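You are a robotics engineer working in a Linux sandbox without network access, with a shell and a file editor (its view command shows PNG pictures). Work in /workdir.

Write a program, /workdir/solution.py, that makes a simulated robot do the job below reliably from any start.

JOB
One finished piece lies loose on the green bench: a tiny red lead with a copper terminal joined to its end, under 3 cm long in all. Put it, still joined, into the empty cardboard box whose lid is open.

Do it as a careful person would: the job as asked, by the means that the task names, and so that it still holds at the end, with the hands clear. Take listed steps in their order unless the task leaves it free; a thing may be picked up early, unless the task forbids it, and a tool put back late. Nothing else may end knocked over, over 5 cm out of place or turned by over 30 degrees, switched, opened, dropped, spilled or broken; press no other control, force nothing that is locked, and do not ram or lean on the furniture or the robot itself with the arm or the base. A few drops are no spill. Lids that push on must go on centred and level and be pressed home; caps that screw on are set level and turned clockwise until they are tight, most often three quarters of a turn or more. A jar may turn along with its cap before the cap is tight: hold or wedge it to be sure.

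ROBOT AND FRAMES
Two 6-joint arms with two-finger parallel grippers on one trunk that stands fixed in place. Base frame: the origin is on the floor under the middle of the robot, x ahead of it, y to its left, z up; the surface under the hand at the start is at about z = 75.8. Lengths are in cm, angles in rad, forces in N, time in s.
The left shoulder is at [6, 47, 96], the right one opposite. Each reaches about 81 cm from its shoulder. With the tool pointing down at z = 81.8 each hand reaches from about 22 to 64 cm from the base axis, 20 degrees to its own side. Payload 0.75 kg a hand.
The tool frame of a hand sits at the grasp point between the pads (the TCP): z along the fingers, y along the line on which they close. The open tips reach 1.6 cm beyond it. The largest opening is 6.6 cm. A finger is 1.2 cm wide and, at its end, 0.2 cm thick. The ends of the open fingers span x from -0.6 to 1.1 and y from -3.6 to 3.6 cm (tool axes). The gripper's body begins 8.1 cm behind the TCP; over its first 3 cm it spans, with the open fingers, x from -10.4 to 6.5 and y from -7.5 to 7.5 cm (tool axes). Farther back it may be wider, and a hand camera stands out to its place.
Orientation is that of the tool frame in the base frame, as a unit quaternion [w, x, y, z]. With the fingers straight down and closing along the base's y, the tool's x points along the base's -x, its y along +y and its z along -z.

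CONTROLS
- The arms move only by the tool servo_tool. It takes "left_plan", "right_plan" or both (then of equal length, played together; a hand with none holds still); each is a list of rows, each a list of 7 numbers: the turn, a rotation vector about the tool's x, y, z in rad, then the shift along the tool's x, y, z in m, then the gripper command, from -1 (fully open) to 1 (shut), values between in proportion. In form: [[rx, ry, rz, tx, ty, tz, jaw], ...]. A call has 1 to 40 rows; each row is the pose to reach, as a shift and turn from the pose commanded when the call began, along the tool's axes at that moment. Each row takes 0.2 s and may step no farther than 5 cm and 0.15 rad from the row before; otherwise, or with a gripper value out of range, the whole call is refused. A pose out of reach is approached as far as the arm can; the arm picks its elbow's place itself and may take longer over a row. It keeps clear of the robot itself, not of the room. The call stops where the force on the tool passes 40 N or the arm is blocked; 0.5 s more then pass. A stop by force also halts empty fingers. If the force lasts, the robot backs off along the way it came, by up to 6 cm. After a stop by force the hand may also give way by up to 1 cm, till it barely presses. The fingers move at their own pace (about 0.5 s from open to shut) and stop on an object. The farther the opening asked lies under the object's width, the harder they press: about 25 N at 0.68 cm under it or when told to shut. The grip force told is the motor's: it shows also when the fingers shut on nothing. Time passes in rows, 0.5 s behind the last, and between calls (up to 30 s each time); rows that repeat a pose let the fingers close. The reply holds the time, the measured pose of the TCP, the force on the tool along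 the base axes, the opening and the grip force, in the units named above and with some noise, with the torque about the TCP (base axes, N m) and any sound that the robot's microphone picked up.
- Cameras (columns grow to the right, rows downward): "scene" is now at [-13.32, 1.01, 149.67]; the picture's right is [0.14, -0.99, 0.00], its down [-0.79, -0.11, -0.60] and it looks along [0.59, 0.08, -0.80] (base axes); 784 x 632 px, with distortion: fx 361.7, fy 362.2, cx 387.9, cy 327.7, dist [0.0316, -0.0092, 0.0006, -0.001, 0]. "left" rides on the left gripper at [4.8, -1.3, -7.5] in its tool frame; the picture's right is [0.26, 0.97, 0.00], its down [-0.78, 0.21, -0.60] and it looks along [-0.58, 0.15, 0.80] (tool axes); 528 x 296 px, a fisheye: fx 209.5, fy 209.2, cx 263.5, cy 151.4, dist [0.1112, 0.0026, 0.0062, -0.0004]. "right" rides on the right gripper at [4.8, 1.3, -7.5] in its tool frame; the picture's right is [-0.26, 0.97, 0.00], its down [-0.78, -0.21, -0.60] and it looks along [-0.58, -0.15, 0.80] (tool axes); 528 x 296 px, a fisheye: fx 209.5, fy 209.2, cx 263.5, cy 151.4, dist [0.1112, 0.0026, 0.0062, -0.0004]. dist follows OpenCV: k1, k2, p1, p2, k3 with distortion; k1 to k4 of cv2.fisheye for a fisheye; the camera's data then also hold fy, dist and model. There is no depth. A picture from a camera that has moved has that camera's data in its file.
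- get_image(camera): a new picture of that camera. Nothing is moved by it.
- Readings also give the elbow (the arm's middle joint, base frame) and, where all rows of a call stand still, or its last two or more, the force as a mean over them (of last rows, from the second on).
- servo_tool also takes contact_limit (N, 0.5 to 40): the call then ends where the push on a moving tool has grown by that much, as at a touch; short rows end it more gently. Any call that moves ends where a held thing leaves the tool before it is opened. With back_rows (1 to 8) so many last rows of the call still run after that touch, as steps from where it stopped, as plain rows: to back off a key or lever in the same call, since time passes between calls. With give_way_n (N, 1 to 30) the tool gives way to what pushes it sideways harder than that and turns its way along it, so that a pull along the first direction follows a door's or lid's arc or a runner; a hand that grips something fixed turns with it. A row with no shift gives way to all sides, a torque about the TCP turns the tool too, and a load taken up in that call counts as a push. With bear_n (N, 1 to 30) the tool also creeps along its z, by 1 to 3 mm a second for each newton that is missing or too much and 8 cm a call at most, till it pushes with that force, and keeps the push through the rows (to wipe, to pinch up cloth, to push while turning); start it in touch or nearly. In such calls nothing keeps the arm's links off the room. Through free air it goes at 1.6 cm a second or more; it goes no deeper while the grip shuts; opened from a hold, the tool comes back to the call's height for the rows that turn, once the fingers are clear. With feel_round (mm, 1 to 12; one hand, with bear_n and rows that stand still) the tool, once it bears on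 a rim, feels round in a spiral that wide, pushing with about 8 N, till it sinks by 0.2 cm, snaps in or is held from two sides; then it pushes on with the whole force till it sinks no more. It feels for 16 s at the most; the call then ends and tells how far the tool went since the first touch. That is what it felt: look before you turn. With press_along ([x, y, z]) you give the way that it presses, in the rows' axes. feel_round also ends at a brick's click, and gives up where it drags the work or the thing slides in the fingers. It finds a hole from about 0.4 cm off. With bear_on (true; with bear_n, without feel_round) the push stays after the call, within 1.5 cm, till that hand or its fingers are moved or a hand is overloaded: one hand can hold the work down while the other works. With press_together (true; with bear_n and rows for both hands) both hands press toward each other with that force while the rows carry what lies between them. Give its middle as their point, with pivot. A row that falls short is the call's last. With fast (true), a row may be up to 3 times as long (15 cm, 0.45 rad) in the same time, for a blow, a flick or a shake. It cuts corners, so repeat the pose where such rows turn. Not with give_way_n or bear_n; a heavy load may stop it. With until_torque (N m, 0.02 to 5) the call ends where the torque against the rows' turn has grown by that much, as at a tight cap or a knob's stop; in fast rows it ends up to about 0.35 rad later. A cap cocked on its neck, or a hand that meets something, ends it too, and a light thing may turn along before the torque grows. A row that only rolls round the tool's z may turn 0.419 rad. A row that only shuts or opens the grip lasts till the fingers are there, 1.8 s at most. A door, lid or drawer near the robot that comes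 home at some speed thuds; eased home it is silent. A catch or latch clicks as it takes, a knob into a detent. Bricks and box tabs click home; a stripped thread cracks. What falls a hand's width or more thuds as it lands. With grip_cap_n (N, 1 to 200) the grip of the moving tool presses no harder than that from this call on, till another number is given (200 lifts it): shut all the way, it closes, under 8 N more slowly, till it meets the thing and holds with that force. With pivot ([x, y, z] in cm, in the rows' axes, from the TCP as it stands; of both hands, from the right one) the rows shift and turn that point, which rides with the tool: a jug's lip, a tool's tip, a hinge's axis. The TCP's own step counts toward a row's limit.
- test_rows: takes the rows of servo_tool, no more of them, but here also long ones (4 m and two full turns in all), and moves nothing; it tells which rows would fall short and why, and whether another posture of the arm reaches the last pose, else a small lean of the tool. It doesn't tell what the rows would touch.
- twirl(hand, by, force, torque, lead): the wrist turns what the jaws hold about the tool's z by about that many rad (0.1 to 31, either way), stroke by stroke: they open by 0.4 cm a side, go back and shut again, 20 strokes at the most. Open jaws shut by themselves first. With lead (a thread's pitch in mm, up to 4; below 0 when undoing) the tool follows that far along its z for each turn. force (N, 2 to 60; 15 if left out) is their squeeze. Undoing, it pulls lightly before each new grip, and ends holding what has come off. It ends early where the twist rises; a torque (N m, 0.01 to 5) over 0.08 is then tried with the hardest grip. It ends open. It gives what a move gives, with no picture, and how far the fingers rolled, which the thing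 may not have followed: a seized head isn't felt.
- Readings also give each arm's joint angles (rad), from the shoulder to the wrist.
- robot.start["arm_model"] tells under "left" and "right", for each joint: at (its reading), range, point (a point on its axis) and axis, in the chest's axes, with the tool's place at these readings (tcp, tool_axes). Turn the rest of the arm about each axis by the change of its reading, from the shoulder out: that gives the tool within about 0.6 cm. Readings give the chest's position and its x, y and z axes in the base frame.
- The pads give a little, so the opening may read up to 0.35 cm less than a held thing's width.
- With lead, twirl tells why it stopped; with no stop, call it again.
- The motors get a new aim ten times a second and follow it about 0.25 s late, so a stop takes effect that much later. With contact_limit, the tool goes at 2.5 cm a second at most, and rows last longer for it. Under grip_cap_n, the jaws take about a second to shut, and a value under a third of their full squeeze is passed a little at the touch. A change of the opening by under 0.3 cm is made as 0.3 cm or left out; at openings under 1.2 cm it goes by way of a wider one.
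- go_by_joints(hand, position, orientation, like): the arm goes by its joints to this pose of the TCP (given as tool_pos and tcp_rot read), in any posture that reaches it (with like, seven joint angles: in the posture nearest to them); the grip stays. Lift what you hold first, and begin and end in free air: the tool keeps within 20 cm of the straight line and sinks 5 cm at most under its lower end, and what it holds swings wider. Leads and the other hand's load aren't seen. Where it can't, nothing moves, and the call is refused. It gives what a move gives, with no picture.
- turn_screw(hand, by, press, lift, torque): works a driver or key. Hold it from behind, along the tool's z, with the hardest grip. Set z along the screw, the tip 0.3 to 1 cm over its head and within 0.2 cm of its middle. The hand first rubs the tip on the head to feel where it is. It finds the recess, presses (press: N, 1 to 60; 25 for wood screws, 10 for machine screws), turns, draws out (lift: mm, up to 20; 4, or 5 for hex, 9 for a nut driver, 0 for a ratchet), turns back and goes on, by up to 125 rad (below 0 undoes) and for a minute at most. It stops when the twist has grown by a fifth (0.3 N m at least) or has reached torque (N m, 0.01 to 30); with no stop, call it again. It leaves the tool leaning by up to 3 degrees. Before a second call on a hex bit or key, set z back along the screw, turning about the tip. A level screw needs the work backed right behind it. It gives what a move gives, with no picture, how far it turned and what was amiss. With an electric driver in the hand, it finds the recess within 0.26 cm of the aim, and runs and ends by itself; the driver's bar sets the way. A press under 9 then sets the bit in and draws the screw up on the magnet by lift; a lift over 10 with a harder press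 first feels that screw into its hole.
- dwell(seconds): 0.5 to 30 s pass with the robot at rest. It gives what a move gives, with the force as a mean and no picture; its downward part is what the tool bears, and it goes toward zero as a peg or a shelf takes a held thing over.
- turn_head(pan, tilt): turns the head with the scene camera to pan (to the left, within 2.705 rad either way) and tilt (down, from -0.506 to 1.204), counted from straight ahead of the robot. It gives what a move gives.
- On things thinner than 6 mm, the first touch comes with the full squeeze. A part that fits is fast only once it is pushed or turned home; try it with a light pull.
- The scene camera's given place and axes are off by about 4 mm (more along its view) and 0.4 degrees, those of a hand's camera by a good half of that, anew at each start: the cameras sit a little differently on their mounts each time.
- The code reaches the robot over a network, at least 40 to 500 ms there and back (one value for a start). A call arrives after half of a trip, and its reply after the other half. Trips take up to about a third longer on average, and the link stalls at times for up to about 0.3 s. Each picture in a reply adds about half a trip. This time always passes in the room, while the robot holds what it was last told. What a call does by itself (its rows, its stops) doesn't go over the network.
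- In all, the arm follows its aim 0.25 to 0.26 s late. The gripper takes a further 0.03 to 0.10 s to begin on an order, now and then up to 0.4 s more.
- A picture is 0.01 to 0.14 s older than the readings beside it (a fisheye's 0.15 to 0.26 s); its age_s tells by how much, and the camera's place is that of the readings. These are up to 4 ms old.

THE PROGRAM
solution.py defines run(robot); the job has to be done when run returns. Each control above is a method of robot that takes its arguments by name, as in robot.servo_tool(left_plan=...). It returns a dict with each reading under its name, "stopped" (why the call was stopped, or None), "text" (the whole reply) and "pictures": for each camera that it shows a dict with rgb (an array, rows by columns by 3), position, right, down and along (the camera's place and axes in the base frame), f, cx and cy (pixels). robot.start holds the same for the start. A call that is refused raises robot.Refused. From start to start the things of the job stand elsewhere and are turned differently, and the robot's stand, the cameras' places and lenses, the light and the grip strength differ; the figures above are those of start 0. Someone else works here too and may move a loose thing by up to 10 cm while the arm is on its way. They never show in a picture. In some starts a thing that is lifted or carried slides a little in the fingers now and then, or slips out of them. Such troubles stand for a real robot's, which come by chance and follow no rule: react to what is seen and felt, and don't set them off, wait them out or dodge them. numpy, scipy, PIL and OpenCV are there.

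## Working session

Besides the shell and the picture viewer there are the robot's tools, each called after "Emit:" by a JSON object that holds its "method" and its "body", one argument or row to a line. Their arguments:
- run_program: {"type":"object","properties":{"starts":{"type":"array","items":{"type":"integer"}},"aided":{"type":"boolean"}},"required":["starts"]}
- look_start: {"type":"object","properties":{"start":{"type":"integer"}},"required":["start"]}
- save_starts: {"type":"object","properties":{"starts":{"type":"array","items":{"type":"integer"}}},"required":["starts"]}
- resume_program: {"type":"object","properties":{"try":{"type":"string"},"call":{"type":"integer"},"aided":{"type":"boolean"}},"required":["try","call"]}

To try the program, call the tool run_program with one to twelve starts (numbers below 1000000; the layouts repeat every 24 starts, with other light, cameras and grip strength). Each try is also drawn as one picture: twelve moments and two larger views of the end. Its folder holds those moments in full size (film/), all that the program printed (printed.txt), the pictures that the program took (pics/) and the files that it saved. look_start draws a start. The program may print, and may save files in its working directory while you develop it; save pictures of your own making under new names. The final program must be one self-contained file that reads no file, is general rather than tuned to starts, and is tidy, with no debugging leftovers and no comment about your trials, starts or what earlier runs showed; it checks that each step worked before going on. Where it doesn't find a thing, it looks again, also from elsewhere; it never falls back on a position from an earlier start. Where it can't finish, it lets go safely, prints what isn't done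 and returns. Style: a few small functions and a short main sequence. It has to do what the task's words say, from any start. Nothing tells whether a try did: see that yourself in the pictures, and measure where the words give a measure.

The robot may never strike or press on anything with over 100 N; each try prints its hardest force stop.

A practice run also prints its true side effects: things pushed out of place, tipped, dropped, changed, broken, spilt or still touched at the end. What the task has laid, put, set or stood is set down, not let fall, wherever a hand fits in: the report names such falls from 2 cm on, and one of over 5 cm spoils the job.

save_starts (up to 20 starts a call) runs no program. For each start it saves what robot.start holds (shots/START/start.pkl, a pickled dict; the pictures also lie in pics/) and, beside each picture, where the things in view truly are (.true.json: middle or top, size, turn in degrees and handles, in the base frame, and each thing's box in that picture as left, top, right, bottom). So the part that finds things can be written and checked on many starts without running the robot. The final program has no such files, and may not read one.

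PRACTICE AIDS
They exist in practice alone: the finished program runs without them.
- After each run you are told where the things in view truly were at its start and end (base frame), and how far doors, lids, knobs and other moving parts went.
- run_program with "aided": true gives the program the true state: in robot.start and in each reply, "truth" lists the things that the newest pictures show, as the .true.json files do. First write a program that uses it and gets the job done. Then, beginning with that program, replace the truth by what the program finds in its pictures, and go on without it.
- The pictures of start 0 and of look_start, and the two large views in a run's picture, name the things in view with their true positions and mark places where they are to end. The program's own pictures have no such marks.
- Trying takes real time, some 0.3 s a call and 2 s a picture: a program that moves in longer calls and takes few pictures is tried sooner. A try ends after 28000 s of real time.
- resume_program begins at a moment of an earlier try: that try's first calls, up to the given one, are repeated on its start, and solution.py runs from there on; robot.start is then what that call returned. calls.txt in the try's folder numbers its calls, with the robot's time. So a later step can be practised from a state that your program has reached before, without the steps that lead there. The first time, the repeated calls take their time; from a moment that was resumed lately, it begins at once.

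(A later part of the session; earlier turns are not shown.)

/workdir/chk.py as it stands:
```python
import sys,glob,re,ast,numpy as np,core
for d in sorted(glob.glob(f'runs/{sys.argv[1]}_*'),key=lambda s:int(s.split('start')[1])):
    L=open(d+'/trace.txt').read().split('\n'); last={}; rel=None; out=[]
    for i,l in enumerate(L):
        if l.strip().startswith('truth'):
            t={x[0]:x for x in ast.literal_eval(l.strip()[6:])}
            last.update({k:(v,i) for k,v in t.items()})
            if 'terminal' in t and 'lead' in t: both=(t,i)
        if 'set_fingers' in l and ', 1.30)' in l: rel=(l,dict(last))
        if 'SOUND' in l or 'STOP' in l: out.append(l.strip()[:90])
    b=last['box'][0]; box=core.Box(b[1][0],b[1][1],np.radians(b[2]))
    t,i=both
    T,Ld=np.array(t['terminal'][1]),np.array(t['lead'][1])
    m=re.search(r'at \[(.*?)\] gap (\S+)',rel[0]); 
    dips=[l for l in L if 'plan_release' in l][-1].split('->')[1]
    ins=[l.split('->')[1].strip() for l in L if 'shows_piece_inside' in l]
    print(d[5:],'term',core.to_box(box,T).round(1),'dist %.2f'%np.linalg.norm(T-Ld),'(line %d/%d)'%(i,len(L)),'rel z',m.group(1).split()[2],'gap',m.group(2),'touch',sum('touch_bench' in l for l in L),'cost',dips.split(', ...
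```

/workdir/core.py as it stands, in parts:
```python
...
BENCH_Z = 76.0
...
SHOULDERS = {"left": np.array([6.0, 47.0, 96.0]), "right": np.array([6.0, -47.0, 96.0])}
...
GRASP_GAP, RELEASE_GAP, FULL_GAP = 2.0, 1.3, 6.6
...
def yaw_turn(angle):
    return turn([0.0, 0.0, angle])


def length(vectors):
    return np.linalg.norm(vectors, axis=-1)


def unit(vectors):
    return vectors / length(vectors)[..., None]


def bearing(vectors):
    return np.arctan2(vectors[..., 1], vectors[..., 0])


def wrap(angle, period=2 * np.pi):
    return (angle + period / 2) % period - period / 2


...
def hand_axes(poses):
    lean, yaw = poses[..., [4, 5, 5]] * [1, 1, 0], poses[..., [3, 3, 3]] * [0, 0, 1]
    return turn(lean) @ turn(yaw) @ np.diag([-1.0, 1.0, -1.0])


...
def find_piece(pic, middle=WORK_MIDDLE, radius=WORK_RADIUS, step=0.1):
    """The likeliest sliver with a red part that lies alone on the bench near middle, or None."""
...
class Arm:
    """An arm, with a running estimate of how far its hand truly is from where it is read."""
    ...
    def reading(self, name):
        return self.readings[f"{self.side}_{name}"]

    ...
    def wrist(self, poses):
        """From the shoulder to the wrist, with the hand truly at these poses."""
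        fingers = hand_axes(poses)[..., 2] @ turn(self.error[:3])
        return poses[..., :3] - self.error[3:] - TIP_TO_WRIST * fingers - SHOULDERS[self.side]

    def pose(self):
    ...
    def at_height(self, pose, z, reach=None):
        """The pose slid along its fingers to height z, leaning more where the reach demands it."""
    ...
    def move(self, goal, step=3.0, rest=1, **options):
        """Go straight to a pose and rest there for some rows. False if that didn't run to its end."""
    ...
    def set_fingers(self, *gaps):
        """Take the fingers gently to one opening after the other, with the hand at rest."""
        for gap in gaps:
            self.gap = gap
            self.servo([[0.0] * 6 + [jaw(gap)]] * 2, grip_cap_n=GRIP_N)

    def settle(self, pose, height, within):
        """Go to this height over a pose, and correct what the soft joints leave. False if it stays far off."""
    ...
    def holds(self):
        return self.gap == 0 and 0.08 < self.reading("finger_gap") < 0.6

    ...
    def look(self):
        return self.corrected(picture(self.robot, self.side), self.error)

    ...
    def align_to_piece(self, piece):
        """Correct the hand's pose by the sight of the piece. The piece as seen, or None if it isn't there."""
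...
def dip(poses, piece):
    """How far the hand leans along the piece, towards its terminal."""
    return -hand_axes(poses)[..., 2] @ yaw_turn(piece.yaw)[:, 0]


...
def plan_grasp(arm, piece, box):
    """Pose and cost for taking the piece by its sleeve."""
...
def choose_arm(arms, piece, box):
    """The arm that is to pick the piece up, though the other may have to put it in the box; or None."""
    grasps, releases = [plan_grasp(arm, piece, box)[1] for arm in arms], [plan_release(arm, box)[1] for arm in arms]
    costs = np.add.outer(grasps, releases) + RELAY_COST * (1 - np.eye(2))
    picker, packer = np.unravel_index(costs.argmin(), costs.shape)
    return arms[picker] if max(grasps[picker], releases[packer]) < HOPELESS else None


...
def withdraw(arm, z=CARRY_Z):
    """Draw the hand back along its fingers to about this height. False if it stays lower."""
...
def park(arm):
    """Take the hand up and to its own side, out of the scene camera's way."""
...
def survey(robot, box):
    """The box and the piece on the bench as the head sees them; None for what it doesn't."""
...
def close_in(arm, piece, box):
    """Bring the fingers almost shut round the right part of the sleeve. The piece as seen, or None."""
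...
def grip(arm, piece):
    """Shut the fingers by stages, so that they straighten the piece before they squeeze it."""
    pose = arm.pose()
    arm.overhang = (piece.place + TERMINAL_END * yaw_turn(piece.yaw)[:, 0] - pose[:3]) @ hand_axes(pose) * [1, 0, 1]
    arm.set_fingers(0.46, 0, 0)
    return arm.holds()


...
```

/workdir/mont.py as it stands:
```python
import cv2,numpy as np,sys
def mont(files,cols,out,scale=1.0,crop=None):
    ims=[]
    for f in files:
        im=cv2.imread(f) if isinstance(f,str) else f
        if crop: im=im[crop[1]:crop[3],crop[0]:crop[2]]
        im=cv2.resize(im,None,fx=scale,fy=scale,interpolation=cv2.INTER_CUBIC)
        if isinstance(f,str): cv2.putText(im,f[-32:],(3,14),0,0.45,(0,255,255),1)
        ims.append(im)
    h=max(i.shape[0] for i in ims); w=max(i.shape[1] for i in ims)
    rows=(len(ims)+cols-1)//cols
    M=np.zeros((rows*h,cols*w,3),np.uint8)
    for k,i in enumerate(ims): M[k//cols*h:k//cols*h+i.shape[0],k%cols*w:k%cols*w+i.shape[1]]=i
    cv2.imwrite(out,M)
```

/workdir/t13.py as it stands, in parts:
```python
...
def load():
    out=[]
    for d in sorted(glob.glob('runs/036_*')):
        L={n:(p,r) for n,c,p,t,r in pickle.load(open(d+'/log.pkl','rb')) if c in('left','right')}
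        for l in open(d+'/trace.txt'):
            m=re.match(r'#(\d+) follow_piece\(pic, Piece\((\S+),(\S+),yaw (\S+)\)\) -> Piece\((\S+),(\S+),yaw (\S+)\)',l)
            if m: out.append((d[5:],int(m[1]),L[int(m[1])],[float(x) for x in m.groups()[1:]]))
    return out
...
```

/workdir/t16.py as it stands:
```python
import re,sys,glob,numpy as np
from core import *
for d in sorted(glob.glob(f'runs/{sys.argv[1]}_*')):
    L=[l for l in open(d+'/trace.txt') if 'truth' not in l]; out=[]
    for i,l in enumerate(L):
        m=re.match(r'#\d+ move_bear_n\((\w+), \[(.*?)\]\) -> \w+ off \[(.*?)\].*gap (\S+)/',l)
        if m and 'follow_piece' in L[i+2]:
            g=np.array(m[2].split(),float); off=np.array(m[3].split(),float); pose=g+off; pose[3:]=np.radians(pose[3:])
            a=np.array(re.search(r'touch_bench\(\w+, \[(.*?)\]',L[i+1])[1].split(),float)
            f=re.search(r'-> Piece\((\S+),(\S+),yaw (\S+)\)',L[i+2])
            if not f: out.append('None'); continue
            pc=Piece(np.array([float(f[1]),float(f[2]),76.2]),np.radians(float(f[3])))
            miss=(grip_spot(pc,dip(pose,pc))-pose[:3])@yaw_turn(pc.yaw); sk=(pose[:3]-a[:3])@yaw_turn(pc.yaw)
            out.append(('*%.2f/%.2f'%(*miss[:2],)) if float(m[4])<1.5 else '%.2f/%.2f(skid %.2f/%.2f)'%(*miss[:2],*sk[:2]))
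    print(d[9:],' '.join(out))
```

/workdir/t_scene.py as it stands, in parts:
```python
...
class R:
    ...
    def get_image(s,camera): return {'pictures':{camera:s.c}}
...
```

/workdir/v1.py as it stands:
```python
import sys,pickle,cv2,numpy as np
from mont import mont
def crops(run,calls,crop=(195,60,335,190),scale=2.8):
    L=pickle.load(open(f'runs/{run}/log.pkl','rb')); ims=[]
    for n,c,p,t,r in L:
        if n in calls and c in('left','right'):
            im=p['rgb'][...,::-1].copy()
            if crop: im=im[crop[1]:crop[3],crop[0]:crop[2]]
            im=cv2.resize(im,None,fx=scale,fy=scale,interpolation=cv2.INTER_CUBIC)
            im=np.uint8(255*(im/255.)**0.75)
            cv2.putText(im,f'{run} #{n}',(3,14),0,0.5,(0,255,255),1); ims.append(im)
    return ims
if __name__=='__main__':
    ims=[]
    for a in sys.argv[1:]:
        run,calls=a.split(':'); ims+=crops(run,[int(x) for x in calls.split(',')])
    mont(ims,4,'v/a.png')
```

```bash
cd /workdir && sed -n '/close_in/,$p' runs/037_start428/trace.txt | sed -e "s/, ('box'.*//" | cut -c1-215 | head -60; python chk.py 037 | cut -c1-200; python t16.py 037
```

```text
#59 close_in(right, Piece(43.70,-1.42,yaw 137), Box(56.34,-2.49,342.7)) -> Piece(43.52,-1.42,yaw 137) 
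      truth [('terminal', [43.9, -1.3, 76.3], '')
#62 set_fingers(right, 0.46, 0, 0) -> None at [ 43.67  -1.36  76.07 -42.7   -0.6   -6.4 ] gap 0.26/8.6
      truth [('terminal', [44.0, -1.3, 76.2], '')
#63 move(right, [ 44.12  -0.76  78.45 -42.7    1.3   -7.8 ]) -> True off [-0.41 -0.63 -2.35  0.1  -1.9   1.3 ] F [6.7, 9.5, -4.4] d 58.0 gap 0.26/8.4 t 79.2
      truth [('terminal', [42.0, -1.4, 92.4], '')
#64 move(right, [ 41.78  -1.19  93.   -42.7    3.6   -9.4 ]) -> True off [ 0.03 -0.34 -0.68 -0.3  -0.7   0.1 ] F [2.7, 4.0, -6.0] d 57.7 gap 0.26/8.7 t 82.9
#64 pick(right, Piece(43.70,-1.42,yaw 140), Box(56.34,-2.49,342.7)) -> True 
#65 find_box(pic, Box(56.34,-2.49,342.7)) -> Box(56.38,-2.46,342.6) 
#65 plan_release(left, Box(56.38,-2.46,342.6)) -> [[ 58.8   -1.36  79.55 -23.4  -23.   -26.7 ], 9.46] 
#65 plan_release(right, Box(56.38,-2.46,342.6)) -> [[  56.52   -2.98   76.8  -102.2    20.6   -12.  ], 2.74] 
#65 plan_release(right, Box(56.38,-2.46,342.6)) -> [[  56.52   -2.98   76.8  -102.2    20.6   -12.  ], 2.74] 
      truth [('terminal', [54.2, -8.2, 93.2], '')
      SOUND ['heard: pop']
#66 move(right, [  52.91   -9.17   93.   -102.2    20.6   -12.  ]) -> True off [0.02 0.28 0.39 0.4  0.9  0.3 ] F [16.9, 11.8, 0.5] d 55.1 gap 0.26/8.2 t 87.6
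#66 settle(right, [  56.52   -2.98   76.8  -102.2    20.6   -12.  ], 17.00, 1.50) -> True 
      truth [('terminal', [51.5, -7.3, 76.9], '')
#67 align_to_box(right, Box(56.38,-2.46,342.6)) -> True err [0.7 1.5 0.4] [-0.4   0.23 -0.23] sd [1.6 1.7 0.6] [0.36 0.32 0.2 ]
#67 plan_release(right, Box(56.38,-2.46,342.6)) -> [[  56.86   -3.27   76.96 -102.2    18.2   -14.  ], 2.54] 
      truth [('terminal', [51.8, -7.7, 76.6], '')
#68 move(right, [  53.89   -7.15   88.5  -102.2    18.2   -14.  ]) -> True off [-0.03 -0.13  2.12 -0.4   1.1  -1.2 ] F [-11.9, -10.4, 0.4] d 55.2 gap 0.26/8.4 t 89.4
      truth [('terminal', [51.8, -7.7, 76.6], '')
#69 move(right, [  53.89   -7.15   88.5  -102.2    18.2   -14.  ]) -> True off [ 0.02 -0.07 -0.02 -0.2  -0.   -0.1 ] F [-17.7, -14.2, -0.7] d 55.4 gap 0.26/8.2 t 90.6
#69 settle(right, [  56.86   -3.27   76.96 -102.2    18.2   -14.  ], 12.50, 0.80) -> True 
      truth [('terminal', [51.8, -7.7, 76.6], '')
#70 align_to_box(right, Box(56.38,-2.46,342.6)) -> True err [0.7 1.6 0.2] [-0.35  0.09 -0.23] sd [1.4 1.8 0.5] [0.23 0.2  0.13]
      truth [('terminal', [51.8, -7.7, 76.6], '')
#71 move(right, [  55.05   -5.64   84.   -102.2    18.2   -14.  ]) -> True off [ 0.07  0.14 -0.13 -0.   -0.2   0.3 ] F [-17.6, -15.1, 1.9] d 56.7 gap 0.26/7.8 t 92.3
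#71 settle(right, [  56.86   -3.27   76.96 -102.2    18.2   -14.  ], 8.00, 0.40) -> True 
      truth [('terminal', [51.8, -7.7, 76.6], '')
#72 align_to_box(right, Box(56.38,-2.46,342.6)) -> True err [0.8 2.1 0.1] [-0.28 -0.01 -0.13] sd [1.1 1.6 0.4] [0.1  0.11 0.07]
      truth [('terminal', [51.8, -7.7, 76.6], '')
#73 move(right, [  55.69   -4.8    81.5  -102.2    18.2   -14.  ]) -> True off [ 0.05  0.02  0.06 -0.    0.    0.3 ] F [-19.5, -16.5, 2.4] d 57.2 gap 0.26/8.2 t 93.7
#73 settle(right, [  56.86   -3.27   76.96 -102.2    18.2   -14.  ], 5.50, 0.40) -> True 
      truth [('terminal', [51.8, -7.7, 76.6], '')
#74 move(right, [  56.35   -3.95   78.96 -102.2    18.2   -14.  ]) -> True off [ 0.01  0.06 -0.17  0.1   0.   -0.4 ] F [-19.7, -16.4, 4.1] d 57.9 gap 0.26/8.4 t 94.8
#74 settle(right, [  56.86   -3.27   76.96 -102.2    18.2   -14.  ], 2.96, 0.40) -> True 
      truth [('terminal', [51.8, -7.7, 76.6], '')
#75 move(right, [  56.86   -3.27   76.96 -102.2    18.2   -14.  ]) -> True off [ 0.1   0.03  0.09  0.1  -0.2  -0.1 ] F [-23.2, -20.8, 2.9] d 58.8 gap 0.26/8.2 t 96.3
      truth [('terminal', [51.8, -7.7, 76.6], '')
#76 set_fingers(right, 1.30) -> None at [  56.99   -3.2    77.05 -102.     18.1   -14.2 ] gap 1.29/0.0
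#76 let_go(right, [  56.86   -3.27   76.96 -102.2    18.2   -14.  ]) -> True 
#76 put_in_box(right, Box(56.38,-2.46,342.6)) -> True 
#77 move(right, [  57.54   -2.75   79.76 -102.     19.6   -15.9 ]) -> True off [-0.37 -0.3  -2.18  0.1  -1.2   1.5 ] F [-0.3, -1.4, -5.3] d 58.9 gap 1.29/0.1 t 98.5
#78 move(right, [  54.91   -5.86   85.   -102.     18.1   -14.2 ]) -> True off [-0.13  0.1  -0.08  0.1   0.4  -0.1 ] F [19.8, 16.8, -3.8] d 56.0 gap 1.29/0.0 t 100.8
#79 shows_piece_inside(pic, Box(56.38,-2.46,342.6)) -> True 
#79 deliver(right, [left, right], Box(56.34,-2.49,342.7)) -> True 
#80 move(right, [  55.09   -5.52   87.48 -102.     20.    -16.1 ]) -> True off [-0.16 -0.1  -0.19 -0.2  -0.2   0.2 ] F [12.0, 10.9, -4.7] d 55.9 gap 1.98/0.1 t 102.1
#81 move(right, [  52.65   -8.53   93.   -102.     18.5   -14.3 ]) -> True off [ 0.05  0.15  0.39 -0.1   0.6  -0.6 ] F [16.7, 14.3, -1.1] d 54.6 gap 1.98/0.0 t 104.2
      truth [('terminal', [51.8, -7.7, 76.6], '')
#82 move(right, [ 23.   -40.89 106.     0.     0.     0.  ]) -> True off [ 0.26 -0.19  0.92 -0.2   1.3  -1.6 ] F [6.9, 5.3, 5.1] d 36.8 gap 1.98/0.0 t 108.0
037_start33 term [-1.2  0.   0.7] dist 1.12 (line 109/122) rel z 76.8 gap 1.27/0.2 touch 3 cost  0.17]  ['True'] []
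037_start44 term [ 0.7 -0.1  0.6] dist 1.08 (line 155/168) rel z 77.12 gap 1.28/0.0 touch 8 cost  2.33]  ['True'] []
037_start68 term [0.9 0.6 0.7] dist 1.09 (line 176/189) rel z 76.9 gap 1.28/0.1 touch 9 cost  2.61]  ['True'] []
037_start177 term [-1.8 -1.3  0.6] dist 1.12 (line 150/163) rel z 76.81 gap 1.27/0.1 touch 7 cost  0.18]  ['True'] []
037_start201 term [-1.5  0.9  0.7] dist 1.12 (line 111/124) rel z 76.92 gap 1.27/0.0 touch 4 cost  0.19]  ['True'] []
037_start284 term [0.9 2.6 0.6] dist 1.12 (line 114/127) rel z 77.06 gap 1.28/0.1 touch 4 cost  2.41]  ['True'] []
037_start308 term [ -9.9 -14.8   0.2] dist 1.30 (line 102/113) rel z 76.87 gap 1.26/0.0 touch 4 cost  4.29]  [] ["SOUND ['heard: pop']"]
037_start332 term [1.1 1.8 0.6] dist 1.12 (line 138/151) rel z 77.01 gap 1.27/0.1 touch 6 cost  2.46]  ['True'] []
037_start356 term [ 1.2 -0.3  0.6] dist 1.08 (line 195/208) rel z 77.29 gap 1.27/0.0 touch 11 cost  2.73]  ['True'] []
037_start380 term [1.5 0.3 0.7] dist 1.09 (line 113/126) rel z 77.38 gap 1.25/0.1 touch 4 cost  3.22]  ['True'] []
037_start404 term [0.8 3.2 0.6] dist 1.12 (line 110/123) rel z 77.17 gap 1.27/0.1 touch 4 cost  2.85]  ['True'] []
037_start428 term [-3.4 -6.   0.6] dist 7.02 (line 162/175) rel z 77.05 gap 1.29/0.0 touch 4 cost  2.54]  ['True'] ["SOUND ['heard: pop']"]
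start177 -0.53/0.06(skid 0.31/-0.05) 0.14/-0.36(skid 0.10/0.28) *0.35/-0.10 0.21/-0.17(skid -0.03/0.26) *0.29/-0.19 0.01/0.08(skid -0.01/0.12) *0.09/-0.14
start201 -0.10/-0.23(skid 0.01/0.23) *-0.20/-0.10 0.07/0.13(skid -0.00/0.09) *0.11/-0.14
start284 0.18/-0.20(skid -0.29/0.22) *0.48/-0.13 -0.29/0.00(skid -0.22/0.11) *-0.03/0.17
start308 -0.02/-0.29(skid -0.24/0.25) *0.19/-0.03 -0.23/-0.12(skid -0.10/0.30) *0.11/0.27
start33 -0.08/-0.51(skid -0.16/0.58) -0.10/0.15(skid 0.07/0.22) *-0.11/0.14
start332 -0.01/-0.20(skid -0.17/0.20) *0.40/-0.06 -0.38/-0.19(skid -0.06/0.36) *-0.39/-0.17 -0.05/0.06(skid -0.17/0.18) *0.05/0.02
start356 -0.42/-0.35(skid 0.27/0.29) *-0.13/0.14 0.16/-0.17(skid -0.23/0.33) *0.43/0.08 0.10/0.04(skid -0.21/0.27) *0.28/0.08 0.11/0.15(skid -0.28/0.18) *0.33/-0.03 -0.49/0.03(skid 0.13/0.19) -0.11/0.03(skid -0.16/0.14) *0.06/-0.21
start380 0.23/-0.28(skid -0.29/0.36) *0.50/0.36 -0.10/0.15(skid -0.19/0.06) *0.12/0.05
start404 0.37/-0.30(skid -0.34/0.35) *0.55/0.25 -0.19/0.14(skid -0.17/0.10) *0.09/-0.08
start428 -0.12/0.68(skid 0.02/-0.54) -0.03/-0.76(skid -0.00/0.25) -0.08/0.08(skid 0.02/-0.24) *-0.07/-0.02
start44 0.45/-0.24(skid -0.56/0.26) *0.23/0.02 -0.03/0.02(skid -0.19/0.25) *0.18/0.31 -0.14/0.08(skid -0.18/0.19) *0.15/-0.05 -0.12/0.02(skid -0.14/0.23) *0.07/0.02
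start68 0.30/-0.32(skid -0.29/0.33) 0.02/-0.04(skid -0.38/0.29) *0.24/-0.03 -0.35/-0.03(skid -0.17/0.22) *-0.19/0.10 -0.17/-0.12(skid -0.31/0.38) *0.26/0.11 -0.38/0.15(skid -0.16/0.13) *-0.07/-0.04
```

```bash
cd /workdir && grep -n -B1 -A1 -E "^#(59|62|63|64|66) (set_f|move|close)" runs/037_start428/trace.txt | grep truth | cut -c1-200; grep -E "^ *6[2-7]" runs/037_start428/calls.txt | cut -c1-200; python - <<'E'
import pickle
L=pickle.load(open('/workdir/runs/037_start428/log.pkl','rb'))
for n,c,p,t,r in L:
    if n in (55,59,65,67) and c!='inside': print(n,c,[{k:v for k,v in x.items() if k!='box'} for x in t if 'joined' in x['name']])
E
python v1.py 037_start428:55,59,67,70 037_start308:35,39,44,45,46,47,48,49
```

```text
125-      truth [('terminal', [43.9, -1.3, 76.3], ''), ('box', [56.9, -3.1, 79.2], -18.0), ('lead', [44.8, -2.0, 76.2], '')]
127-      truth [('terminal', [44.0, -1.3, 76.2], ''), ('box', [56.9, -3.1, 79.2], -18.0), ('lead', [44.8, -2.0, 76.2], '')]
129-      truth [('terminal', [42.0, -1.4, 92.4], ''), ('box', [56.9, -3.1, 79.2], -18.0), ('lead', [42.8, -2.1, 92.4], '')]
62 78.3 s servo_tool
63 79.2 s servo_tool
64 82.9 s servo_tool
65 83.2 s get_image
66 87.6 s servo_tool
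67 87.8 s get_image
55 right [{'name': 'joined copper terminal', 'centre': [43.8, -1.4, 76.3], 'size': [0.5, 0.3, 1.1], 'yaw': -45.0, 'tilt': 87, 'foot_top_z': [76.0, 76.5]}, {'name': 'joined red lead', 'centre': [44.7, -2.1, 76.2], 'size': [0.3, 0.5, 1.8], 'yaw': -45.0, 'tilt': 87, 'foot_top_z': [76.0, 76.4]}]
59 right [{'name': 'joined copper terminal', 'centre': [43.8, -1.4, 76.3], 'size': [0.5, 0.3, 1.1], 'yaw': -45.0, 'tilt': 87, 'foot_top_z': [76.0, 76.5]}, {'name': 'joined red lead', 'centre': [44.7, -2.1, 76.2], 'size': [0.3, 0.5, 1.8], 'yaw': -45.0, 'tilt': 87, 'foot_top_z': [76.0, 76.4]}]
65 scene [{'name': 'joined copper terminal', 'centre': [42.0, -1.4, 92.4], 'size': [0.5, 0.3, 1.1], 'yaw': 17.0, 'tilt': 88, 'foot_top_z': [92.1, 92.7]}, {'name': 'joined red lead', 'centre': [42.8, -2.1, 92.4], 'size': [0.3, 0.5, 1.8], 'yaw': 34.0, 'tilt': 88, 'foot_top_z': [92.2, 92.6]}]
67 right [{'name': 'joined copper terminal', 'centre': [51.5, -7.3, 76.9], 'size': [0.5, 0.3, 1.1], 'yaw': 32.0, 'tilt': 48, 'foot_top_z': [76.3, 77.5]}, {'name': 'joined red lead', 'centre': [54.1, -9.4, 93.7], 'size': [0.3, 0.5, 1.8], 'yaw': 58.0, 'tilt': 116, 'foot_top_z': [93.1, 94.2]}]
```

View /workdir/v/a.png

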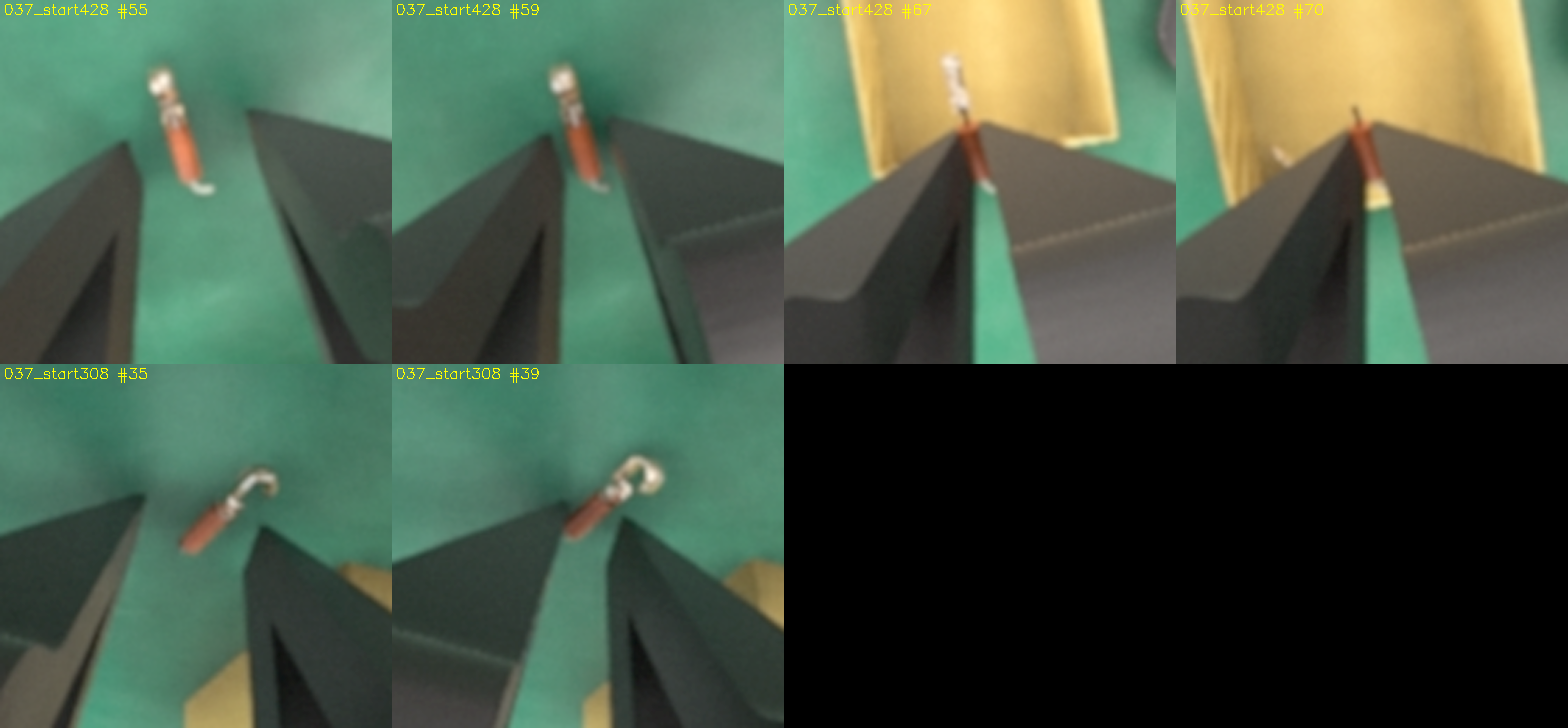

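```bash
cd /workdir && cat > exp8_tail.py <<'E'


def run(robot):
    np.set_printoptions(suppress=True, precision=2, linewidth=200)
    arm = Arm(robot, 'right'); arm.gap = 0
    def show(tag):
        r = robot.get_image(camera='right')
        t = {x['name'].split()[-1]: x for x in r['truth'] or []}
        if 'terminal' in t and 'lead' in t:
            d = np.array(t['terminal']['centre']) - t['lead']['centre']
            print(tag, arm.readings.get('heard'), 'd %.2f' % length(d), t['terminal']['tilt'], t['lead']['tilt'], t['terminal']['yaw'], t['lead']['yaw'], arm.reading('finger_gap'), arm.reading('grasp_force'))
        else: print(tag, arm.readings.get('heard'))
    show('start')
    a = arm.pose(); b = np.r_[52.91, -9.17, 93, np.radians([-102.2, 20.6, -12])]
    for k in range(3):
        for p in (b, a):
            arm.move(p); show(k)
E
cat core.py exp8_tail.py > solution.py
```

```text
(no output)
```

Emit:
{"method": "resume_program", "body": {
  "try": "037_start428",
  "call": 64,
  "aided": true
}}

```text
start 428: the program ran to its end; ended at 105 s after 13 calls; force stops 0; side effects: lead came off; lead is still touched; picture: runs/038_start428/film.png
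truly, at the start (base frame, cm): packing box middle [54.2, 3.3, 79.2], turned -36.0 degrees; packing box lid middle [62.5, 14.8, 86.4], turned to 150.0 degrees (shut 0.0, open 150.0); parts scoop middle [57.3, -29.0, 77.6], turned -45.0 degrees; power bank middle [72.5, 29.4, 77.1], turned -143.0 degrees; parts scale tare button middle [66.4, -9.1, 77.9], slid to -0.0 (shut 0.0, open 0.2)
truly, at the end (base frame, cm): packing box middle [56.9, -3.1, 79.2], turned -18.0 degrees; joined red lead middle [43.1, -2.2, 94.2], turned 35.0 degrees; packing box lid middle [61.4, 10.4, 86.4], turned to 150.0 degrees (shut 0.0, open 150.0); parts scoop middle [57.3, -29.0, 77.6], turned -45.0 degrees; parts scale middle [76.4, -11.3, 76.9], turned -135.0 degrees
truly, parts that move: packing box lid turns from 0 (shut) to 150 (open) degrees: 150 at the start, 150 to 150 on the way, 150 at the end; parts scale tare button slides from 0 (shut) to 2 (open) mm: -0 at the start, -0 to -0 on the way, -0 at the end; second third parts cabinet drawer slides from 0 (shut) to 125 (open) mm: 0 at the start, 0 to 0 on the way, 0 at the end; top third parts cabinet drawer slides from 0 (shut) to 125 (open) mm: 0 at the start, 0 to 0 on the way, 0 at the end; second second parts cabinet drawer slides from 0 (shut) to 125 (open) mm: 0 at the start, 0 to 0 on the way, 0 at the end; third third parts cabinet drawer slides from 0 (shut) to 125 (open) mm: 0 at the start, 0 to 0 on the way, 0 at the end; top second parts cabinet drawer slides from 0 (shut) to 125 (open) mm: 0 at the start, 0 to 0 on the way, 0 at the end; third second parts cabinet drawer slides from 0 (shut) to 125 (open) mm: 0 at the start, 0 to 0 on the way, 0 at the end
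start None d 1.06 88 88 17.0 34.0 0.26 9.0
0 pop
0 None
1 None
1 None
2 None
2 None
```

```bash
cd /workdir && ls runs/038_start428/pics | head -4; python - <<'E'
s=open('/workdir/exp8_tail.py').read()
s=s[:s.index("    for k in range(3):")]+'''    for k in range(3):
        arm.readings = robot.dwell(seconds=2); show('dwell')
    for f in np.linspace(0, 1, 9)[1:]:
        arm.move(a + f * (b - a)); show(f)
'''
open('/workdir/exp8_tail.py','w').write(s)
E
cat core.py exp8_tail.py > solution.py
```

```text
079_right.json
079_right.png
082_right.json
082_right.png
```

Emit:
{"method": "resume_program", "body": {
  "try": "037_start428",
  "call": 64,
  "aided": true
}}

```text
start 428: the program ran to its end; ended at 106 s after 23 calls; force stops 0; side effects: terminal is still touched; lead is still touched; picture: runs/039_start428/film.png
truly, at the start (base frame, cm): packing box middle [54.2, 3.3, 79.2], turned -36.0 degrees; packing box lid middle [62.5, 14.8, 86.4], turned to 150.0 degrees (shut 0.0, open 150.0); parts scoop middle [57.3, -29.0, 77.6], turned -45.0 degrees; power bank middle [72.5, 29.4, 77.1], turned -143.0 degrees; parts scale tare button middle [66.4, -9.1, 77.9], slid to -0.0 (shut 0.0, open 0.2)
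truly, at the end (base frame, cm): joined copper terminal middle [53.5, -8.7, 94.2], turned 74.0 degrees; packing box middle [56.9, -3.1, 79.2], turned -18.0 degrees; joined red lead middle [53.4, -9.7, 93.6], turned 60.0 degrees; parts scale tare button middle [66.4, -9.1, 77.9], slid to -0.0 (shut 0.0, open 0.2); packing box lid middle [61.4, 10.4, 86.4], turned to 150.0 degrees (shut 0.0, open 150.0); parts scoop middle [57.3, -29.0, 77.6], turned -45.0 degrees; parts scale middle [76.4, -11.3, 76.9], turned -135.0 degrees; earphone jack middle [82.4, 9.5, 76.3], turned -135.0 degrees; second third parts cabinet drawer middle [82.1, -42.3, 93.5], slid to 0.0 (shut 0.0, open 12.5); top third parts cabinet drawer middle [82.1, -42.3, 100.8], slid to 0.0 (shut 0.0, open 12.5); second second parts cabinet drawer middle [89.0, -35.5, 93.5], slid to 0.0 (shut 0.0, open 12.5); third third parts cabinet drawer middle [82.1, -42.3, 86.2], slid to 0.0 (shut 0.0, open 12.5); top second parts cabinet drawer middle [89.0, -35.5, 100.8], slid to 0.0 (shut 0.0, open 12.5); second right parts cabinet drawer middle [75.3, -49.2, 93.5], slid to 0.0 (shut 0.0, open 12.5); third second parts cabinet drawer middle [89.0, -35.5, 86.2], slid to 0.0 (shut 0.0, open 12.5); top right parts cabinet drawer middle [75.3, -49.2, 100.8], slid to 0.0 (shut 0.0, open 12.5)
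truly, parts that move: packing box lid turns from 0 (shut) to 150 (open) degrees: 150 at the start, 150 to 150 on the way, 150 at the end; parts scale tare button slides from 0 (shut) to 2 (open) mm: -0 at the start, -0 to -0 on the way, -0 at the end; second third parts cabinet drawer slides from 0 (shut) to 125 (open) mm: 0 at the start, 0 to 0 on the way, 0 at the end; top third parts cabinet drawer slides from 0 (shut) to 125 (open) mm: 0 at the start, 0 to 0 on the way, 0 at the end; second second parts cabinet drawer slides from 0 (shut) to 125 (open) mm: 0 at the start, 0 to 0 on the way, 0 at the end; third third parts cabinet drawer slides from 0 (shut) to 125 (open) mm: 0 at the start, 0 to 0 on the way, 0 at the end; top second parts cabinet drawer slides from 0 (shut) to 125 (open) mm: 0 at the start, 0 to 0 on the way, 0 at the end; third second parts cabinet drawer slides from 0 (shut) to 125 (open) mm: 0 at the start, 0 to 0 on the way, 0 at the end
start None d 1.06 88 88 17.0 34.0 0.26 9.0
dwell None d 1.14 87 88 17.0 35.0 0.26 8.0
dwell None d 1.14 88 88 18.0 35.0 0.26 8.4
dwell None d 1.14 88 88 19.0 35.0 0.26 8.4
0.125 None d 1.13 90 90 41.0 41.0 0.26 8.2
0.25 None d 1.09 94 94 58.0 47.0 0.26 8.7
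0.375 None d 1.14 97 97 64.0 51.0 0.26 8.2
0.5 None d 1.12 101 101 70.0 55.0 0.26 8.5
0.625 None d 1.09 105 105 72.0 57.0 0.26 8.4
0.75 None d 1.14 109 109 73.0 58.0 0.26 8.4
0.875 None d 1.12 113 113 76.0 61.0 0.26 8.8
1.0 None d 1.17 116 116 74.0 60.0 0.26 8.0
```

```bash
cd /workdir && python - <<'E'
import glob
from mont import mont
f=sorted(glob.glob('runs/039_start428/pics/*_right.png')); print(f)
g=sorted(glob.glob('runs/038_start428/pics/*_right.png'))
mont([f[0],f[3],f[7],f[-1],g[1],g[2]],3,'v/a.png',7,(235,75,305,150))
E
```

```text
['runs/039_start428/pics/080_right.png', 'runs/039_start428/pics/083_right.png', 'runs/039_start428/pics/085_right.png', 'runs/039_start428/pics/088_right.png', 'runs/039_start428/pics/090_right.png', 'runs/039_start428/pics/092_right.png', 'runs/039_start428/pics/094_right.png', 'runs/039_start428/pics/097_right.png', 'runs/039_start428/pics/099_right.png', 'runs/039_start428/pics/101_right.png', 'runs/039_start428/pics/104_right.png', 'runs/039_start428/pics/106_right.png']
```

View /workdir/v/a.png

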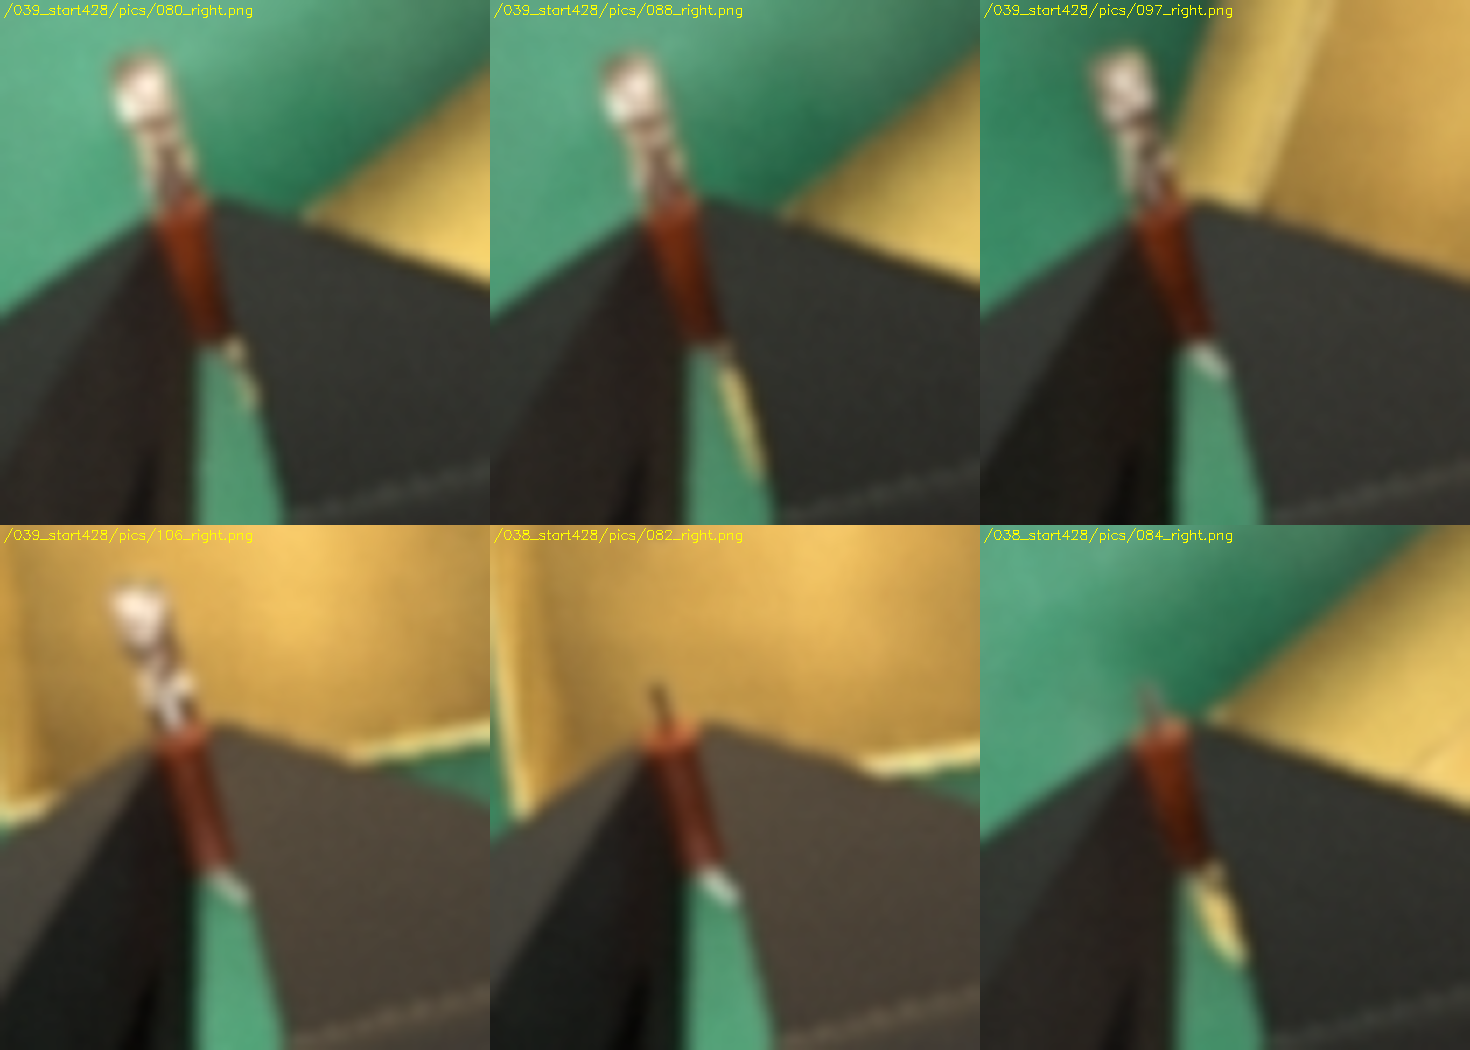

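```bash
cd /workdir && python - <<'E'
s=open('/workdir/exp8_tail.py').read()
s=s[:s.index("    for k in range(3):")]+'''    arm.readings = robot.dwell(seconds=9)
    for k in range(4):
        for p in (b, a):
            arm.move(p); show(k)
            if arm.parted: return
    arm.move(b); arm.set_fingers(1.3); arm.move(a + [-15, -30, 10, 0, 0, 0])
'''
open('/workdir/exp8_tail.py','w').write(s)
E
cat core.py exp8_tail.py > solution.py
```

```text
(no output)
```

Emit:
{"method": "resume_program", "body": {
  "try": "037_start428",
  "call": 64,
  "aided": true
}}

```text
start 428: the program ran to its end; ended at 97 s after 4 calls; force stops 0; side effects: lead was pushed out of place; lead came off; lead is still touched; picture: runs/040_start428/film.png
truly, at the start (base frame, cm): packing box middle [54.2, 3.3, 79.2], turned -36.0 degrees; packing box lid middle [62.5, 14.8, 86.4], turned to 150.0 degrees (shut 0.0, open 150.0); parts scoop middle [57.3, -29.0, 77.6], turned -45.0 degrees; power bank middle [72.5, 29.4, 77.1], turned -143.0 degrees; parts scale tare button middle [66.4, -9.1, 77.9], slid to -0.0 (shut 0.0, open 0.2)
truly, at the end (base frame, cm): packing box middle [56.9, -3.1, 79.2], turned -18.0 degrees; joined red lead middle [53.1, -9.5, 93.1], turned 63.0 degrees; parts scale tare button middle [66.4, -9.1, 77.9], slid to -0.0 (shut 0.0, open 0.2); packing box lid middle [61.4, 10.4, 86.4], turned to 150.0 degrees (shut 0.0, open 150.0); parts scoop middle [57.3, -29.0, 77.6], turned -45.0 degrees; parts scale middle [76.4, -11.3, 76.9], turned -135.0 degrees; earphone jack middle [82.4, 9.5, 76.3], turned -135.0 degrees; second third parts cabinet drawer middle [82.1, -42.3, 93.5], slid to 0.0 (shut 0.0, open 12.5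); top third parts cabinet drawer middle [82.1, -42.3, 100.8], slid to 0.0 (shut 0.0, open 12.5); second second parts cabinet drawer middle [89.0, -35.5, 93.5], slid to 0.0 (shut 0.0, open 12.5); third third parts cabinet drawer middle [82.1, -42.3, 86.2], slid to 0.0 (shut 0.0, open 12.5); top second parts cabinet drawer middle [89.0, -35.5, 100.8], slid to 0.0 (shut 0.0, open 12.5); third second parts cabinet drawer middle [89.0, -35.5, 86.2], slid to 0.0 (shut 0.0, open 12.5); second right parts cabinet drawer middle [75.3, -49.2, 93.5], slid to 0.0 (shut 0.0, open 12.5)
truly, parts that move: packing box lid turns from 0 (shut) to 150 (open) degrees: 150 at the start, 150 to 150 on the way, 150 at the end; parts scale tare button slides from 0 (shut) to 2 (open) mm: -0 at the start, -0 to -0 on the way, -0 at the end; second third parts cabinet drawer slides from 0 (shut) to 125 (open) mm: 0 at the start, 0 to 0 on the way, 0 at the end; top third parts cabinet drawer slides from 0 (shut) to 125 (open) mm: 0 at the start, 0 to 0 on the way, 0 at the end; second second parts cabinet drawer slides from 0 (shut) to 125 (open) mm: 0 at the start, 0 to 0 on the way, 0 at the end; third third parts cabinet drawer slides from 0 (shut) to 125 (open) mm: 0 at the start, 0 to 0 on the way, 0 at the end; top second parts cabinet drawer slides from 0 (shut) to 125 (open) mm: 0 at the start, 0 to 0 on the way, 0 at the end; third second parts cabinet drawer slides from 0 (shut) to 125 (open) mm: 0 at the start, 0 to 0 on the way, 0 at the end
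start None d 1.06 88 88 17.0 34.0 0.26 9.0
0 pop d 16.78 140 116 78.0 63.0 0.26 8.7
```

```bash
cd /workdir && python - <<'E'
s=open('/workdir/exp8_tail.py').read()
s=s[:s.index("    arm.readings = robot.dwell")]+'''    c = np.r_[a[:3] + [-10, -10, 0], a[3:]]; d = np.r_[a[:3], b[3], a[4:]]; e = np.r_[a[:4], b[4:]]
    for name, q, step in (('slow', b, 1.0), ('half', b, 1.5), ('shift', c, 3.0), ('lean', e, 3.0), ('two', b, 2.0), ('yaw', d, 3.0), ('full', b, 3.0)):
        for p in (q, a, q, a):
            arm.move(p, step=step)
            if arm.parted: print(name, 'POP', p is q); robot.turn_head(pan=-1.5, tilt=0.5); return
        show(name)
'''
open('/workdir/exp8_tail.py','w').write(s)
E
cat core.py exp8_tail.py > solution.py
```

```text
(no output)
```

Emit:
{"method": "resume_program", "body": {
  "try": "037_start428",
  "call": 64,
  "aided": true
}}

```text
start 428: the program ran to its end; ended at 104 s after 6 calls; force stops 0; side effects: lead came off; lead is still touched; picture: runs/041_start428/film.png
truly, at the start (base frame, cm): packing box middle [54.2, 3.3, 79.2], turned -36.0 degrees; packing box lid middle [62.5, 14.8, 86.4], turned to 150.0 degrees (shut 0.0, open 150.0); parts scoop middle [57.3, -29.0, 77.6], turned -45.0 degrees; power bank middle [72.5, 29.4, 77.1], turned -143.0 degrees; parts scale tare button middle [66.4, -9.1, 77.9], slid to -0.0 (shut 0.0, open 0.2)
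truly, at the end (base frame, cm): packing box middle [56.9, -3.1, 79.2], turned -18.0 degrees; joined red lead middle [42.9, -2.0, 93.2], turned 32.0 degrees; packing box lid middle [61.4, 10.4, 86.4], turned to 150.0 degrees (shut 0.0, open 150.0); parts scoop middle [57.3, -29.0, 77.6], turned -45.0 degrees; parts scale middle [76.4, -11.3, 76.9], turned -135.0 degrees
truly, parts that move: packing box lid turns from 0 (shut) to 150 (open) degrees: 150 at the start, 150 to 150 on the way, 150 at the end; parts scale tare button slides from 0 (shut) to 2 (open) mm: -0 at the start, -0 to -0 on the way, -0 at the end; second third parts cabinet drawer slides from 0 (shut) to 125 (open) mm: 0 at the start, 0 to 0 on the way, 0 at the end; top third parts cabinet drawer slides from 0 (shut) to 125 (open) mm: 0 at the start, 0 to 0 on the way, 0 at the end; second second parts cabinet drawer slides from 0 (shut) to 125 (open) mm: 0 at the start, 0 to 0 on the way, 0 at the end; third third parts cabinet drawer slides from 0 (shut) to 125 (open) mm: 0 at the start, 0 to 0 on the way, 0 at the end; top second parts cabinet drawer slides from 0 (shut) to 125 (open) mm: 0 at the start, 0 to 0 on the way, 0 at the end; second right parts cabinet drawer slides from 0 (shut) to 125 (open) mm: 0 at the start, 0 to 0 on the way, 0 at the end
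start None d 1.06 88 88 17.0 34.0 0.26 9.0
slow POP False
```

```bash
cd /workdir && cat > exp9_tail.py <<'E'


# ================================================================ endurance experiment
import pickle
np.set_printoptions(suppress=True, precision=2, linewidth=200)
class _Proxy:
    def __init__(s, r): s.r = r; s.start = r.start; s.Refused = r.Refused; s.sounds = []; s.truth = {}; s.touches = 0
    def __getattr__(s, n):
        def call(**k):
            r = getattr(s.r, n)(**k)
            if 'truth' in r: s.truth = {x['name'].split()[-1]: x for x in r['truth'] or []}
            if r.get('heard'): s.sounds.append(r['heard'])
            if r.get('stopped'): s.sounds.append('STOP ' + r['stopped'][30:60])
            s.touches += 'bear_n' in k
            return r
        return call
    def take(s):
        x, s.sounds = s.sounds, []
        return ','.join(x) or '-'
_P = []; _look = Arm.look
def _l(arm):
    p = _look(arm); _P.append((p, arm.pose(), arm.reading('finger_gap'))); return p
Arm.look = _l

def run(robot):
    global GRIP_AT
    robot = _Proxy(robot)
    arms = [Arm(robot, side) for side in SHOULDERS]
    rng = np.random.default_rng(int(abs(robot.start['left_tool_pos'][0] * 1000 + robot.start['right_tool_pos'][1] * 100)) + SEED)
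    log = []; lines = []; k = 0; home = None
    try:
      for attempt in range(5):
        for arm in arms: park(arm)
        box, piece = survey(robot, None)
        if not piece: lines.append('lost'); return
        arm = choose_arm(arms, piece, box)
        arm.gap = GRASP_GAP
        for height in (17, 11.0, 7.5):
            grasp, _ = plan_grasp(arm, piece, box)
            piece = arm.settle(grasp, height, 1.0) and arm.align_to_piece(piece)
            if not piece: lines.append('moved'); break
        while piece and k < CYCLES:
            CHOOSE(rng, k)
            arm.gap = GRASP_GAP
            piece = find_piece(arm.look(), piece.place, 5, 0.04)
            if not piece: lines.append('unseen'); break
            home = piece.place if home is None else home
            grasp, _ = plan_grasp(arm, piece, box)
            robot.touches = 0; del _P[:]
            arm.settle(grasp, 4.0, 1.0)
            piece = arm.align_to_piece(piece)
            seen = piece and close_in(arm, piece, box)
            if not seen: lines.append('close_in failed after %d touches' % robot.touches); break
            pose = arm.pose(); ax = hand_axes(pose); A = yaw_turn(seen.yaw); off = (pose[:3] - seen.place) @ A
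            s0 = robot.take()
            grip(arm, seen); fr = '%.2f/%.0f' % (arm.reading('finger_gap'), arm.reading('grasp_force'))
            s1 = robot.take()
            withdraw(arm, BENCH_Z + 19)
            arm.look(); s2 = robot.take()
            a = arm.pose(); w = arm.wrist(a); b = a.copy(); b[:2] -= 6 * unit(w[:2]); b[3] -= np.sign(a[3] - bearing(w)) * 1.0
            b[4:] += 0.3 * unit(np.cross(w, [0, 0, 1]))[:2]
            legs = 0
            while legs < LEGS and not arm.parted and arm.holds():
                arm.move((b, a)[legs % 2]); legs += 1
            s3 = robot.take(); arm.look()
            back = pose.copy(); back[:2] += np.clip(home - seen.place, -1, 1)[:2]
            if not arm.parted:
                arm.settle(back, 5.0, 0.6); arm.settle(back, 2.0, 0.4)
                for _ in range(3):
                    if arm.pose()[2] > BENCH_Z + 0.8: arm.move(arm.at_height(back, BENCH_Z + 0.55), step=0.7)
                arm.set_fingers(RELEASE_GAP)
                arm.gap = GRASP_GAP
                withdraw(arm, BENCH_Z + 5)
            s4 = robot.take()
            lines.append('%d %s at %.2f %.2f sk %.0f dip %.0f side %.0f n %d %s legs %d |%s|%s|%s|%s|%s' % (k, arm.side[0], off[0], off[1], np.degrees(wrap(pose[3] - seen.yaw, np.pi)), np.degrees(dip(pose, seen)), np.degrees(ax[2, 1]), robot.touches, fr, legs, s0, s1, s2, s3, s4))
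            k += 1; log.append((lines[-1], _P[-4:]))
            if arm.parted: return
        if k == CYCLES: return
    finally:
        pickle.dump(log, open('log.pkl', 'wb')); open('lines.txt', 'w').write('\n'.join(lines) + '\n'); print(k, 'cycles')
        robot.turn_head(pan=2.5, tilt=0.5)
E
cat > plan9.py <<'E'
SEED, CYCLES, LEGS = 1, 12, 8
def CHOOSE(rng, k):
    global GRIP_AT
    GRIP_AT = (-0.2, -0.27, -0.14, -0.34, -0.2, -0.08, -0.4, -0.27, -0.02, -0.46, 0.04, -0.52)[k]
E
cat core.py exp9_tail.py plan9.py > solution.py; python -c "import solution"
```

```text
(no output)
```

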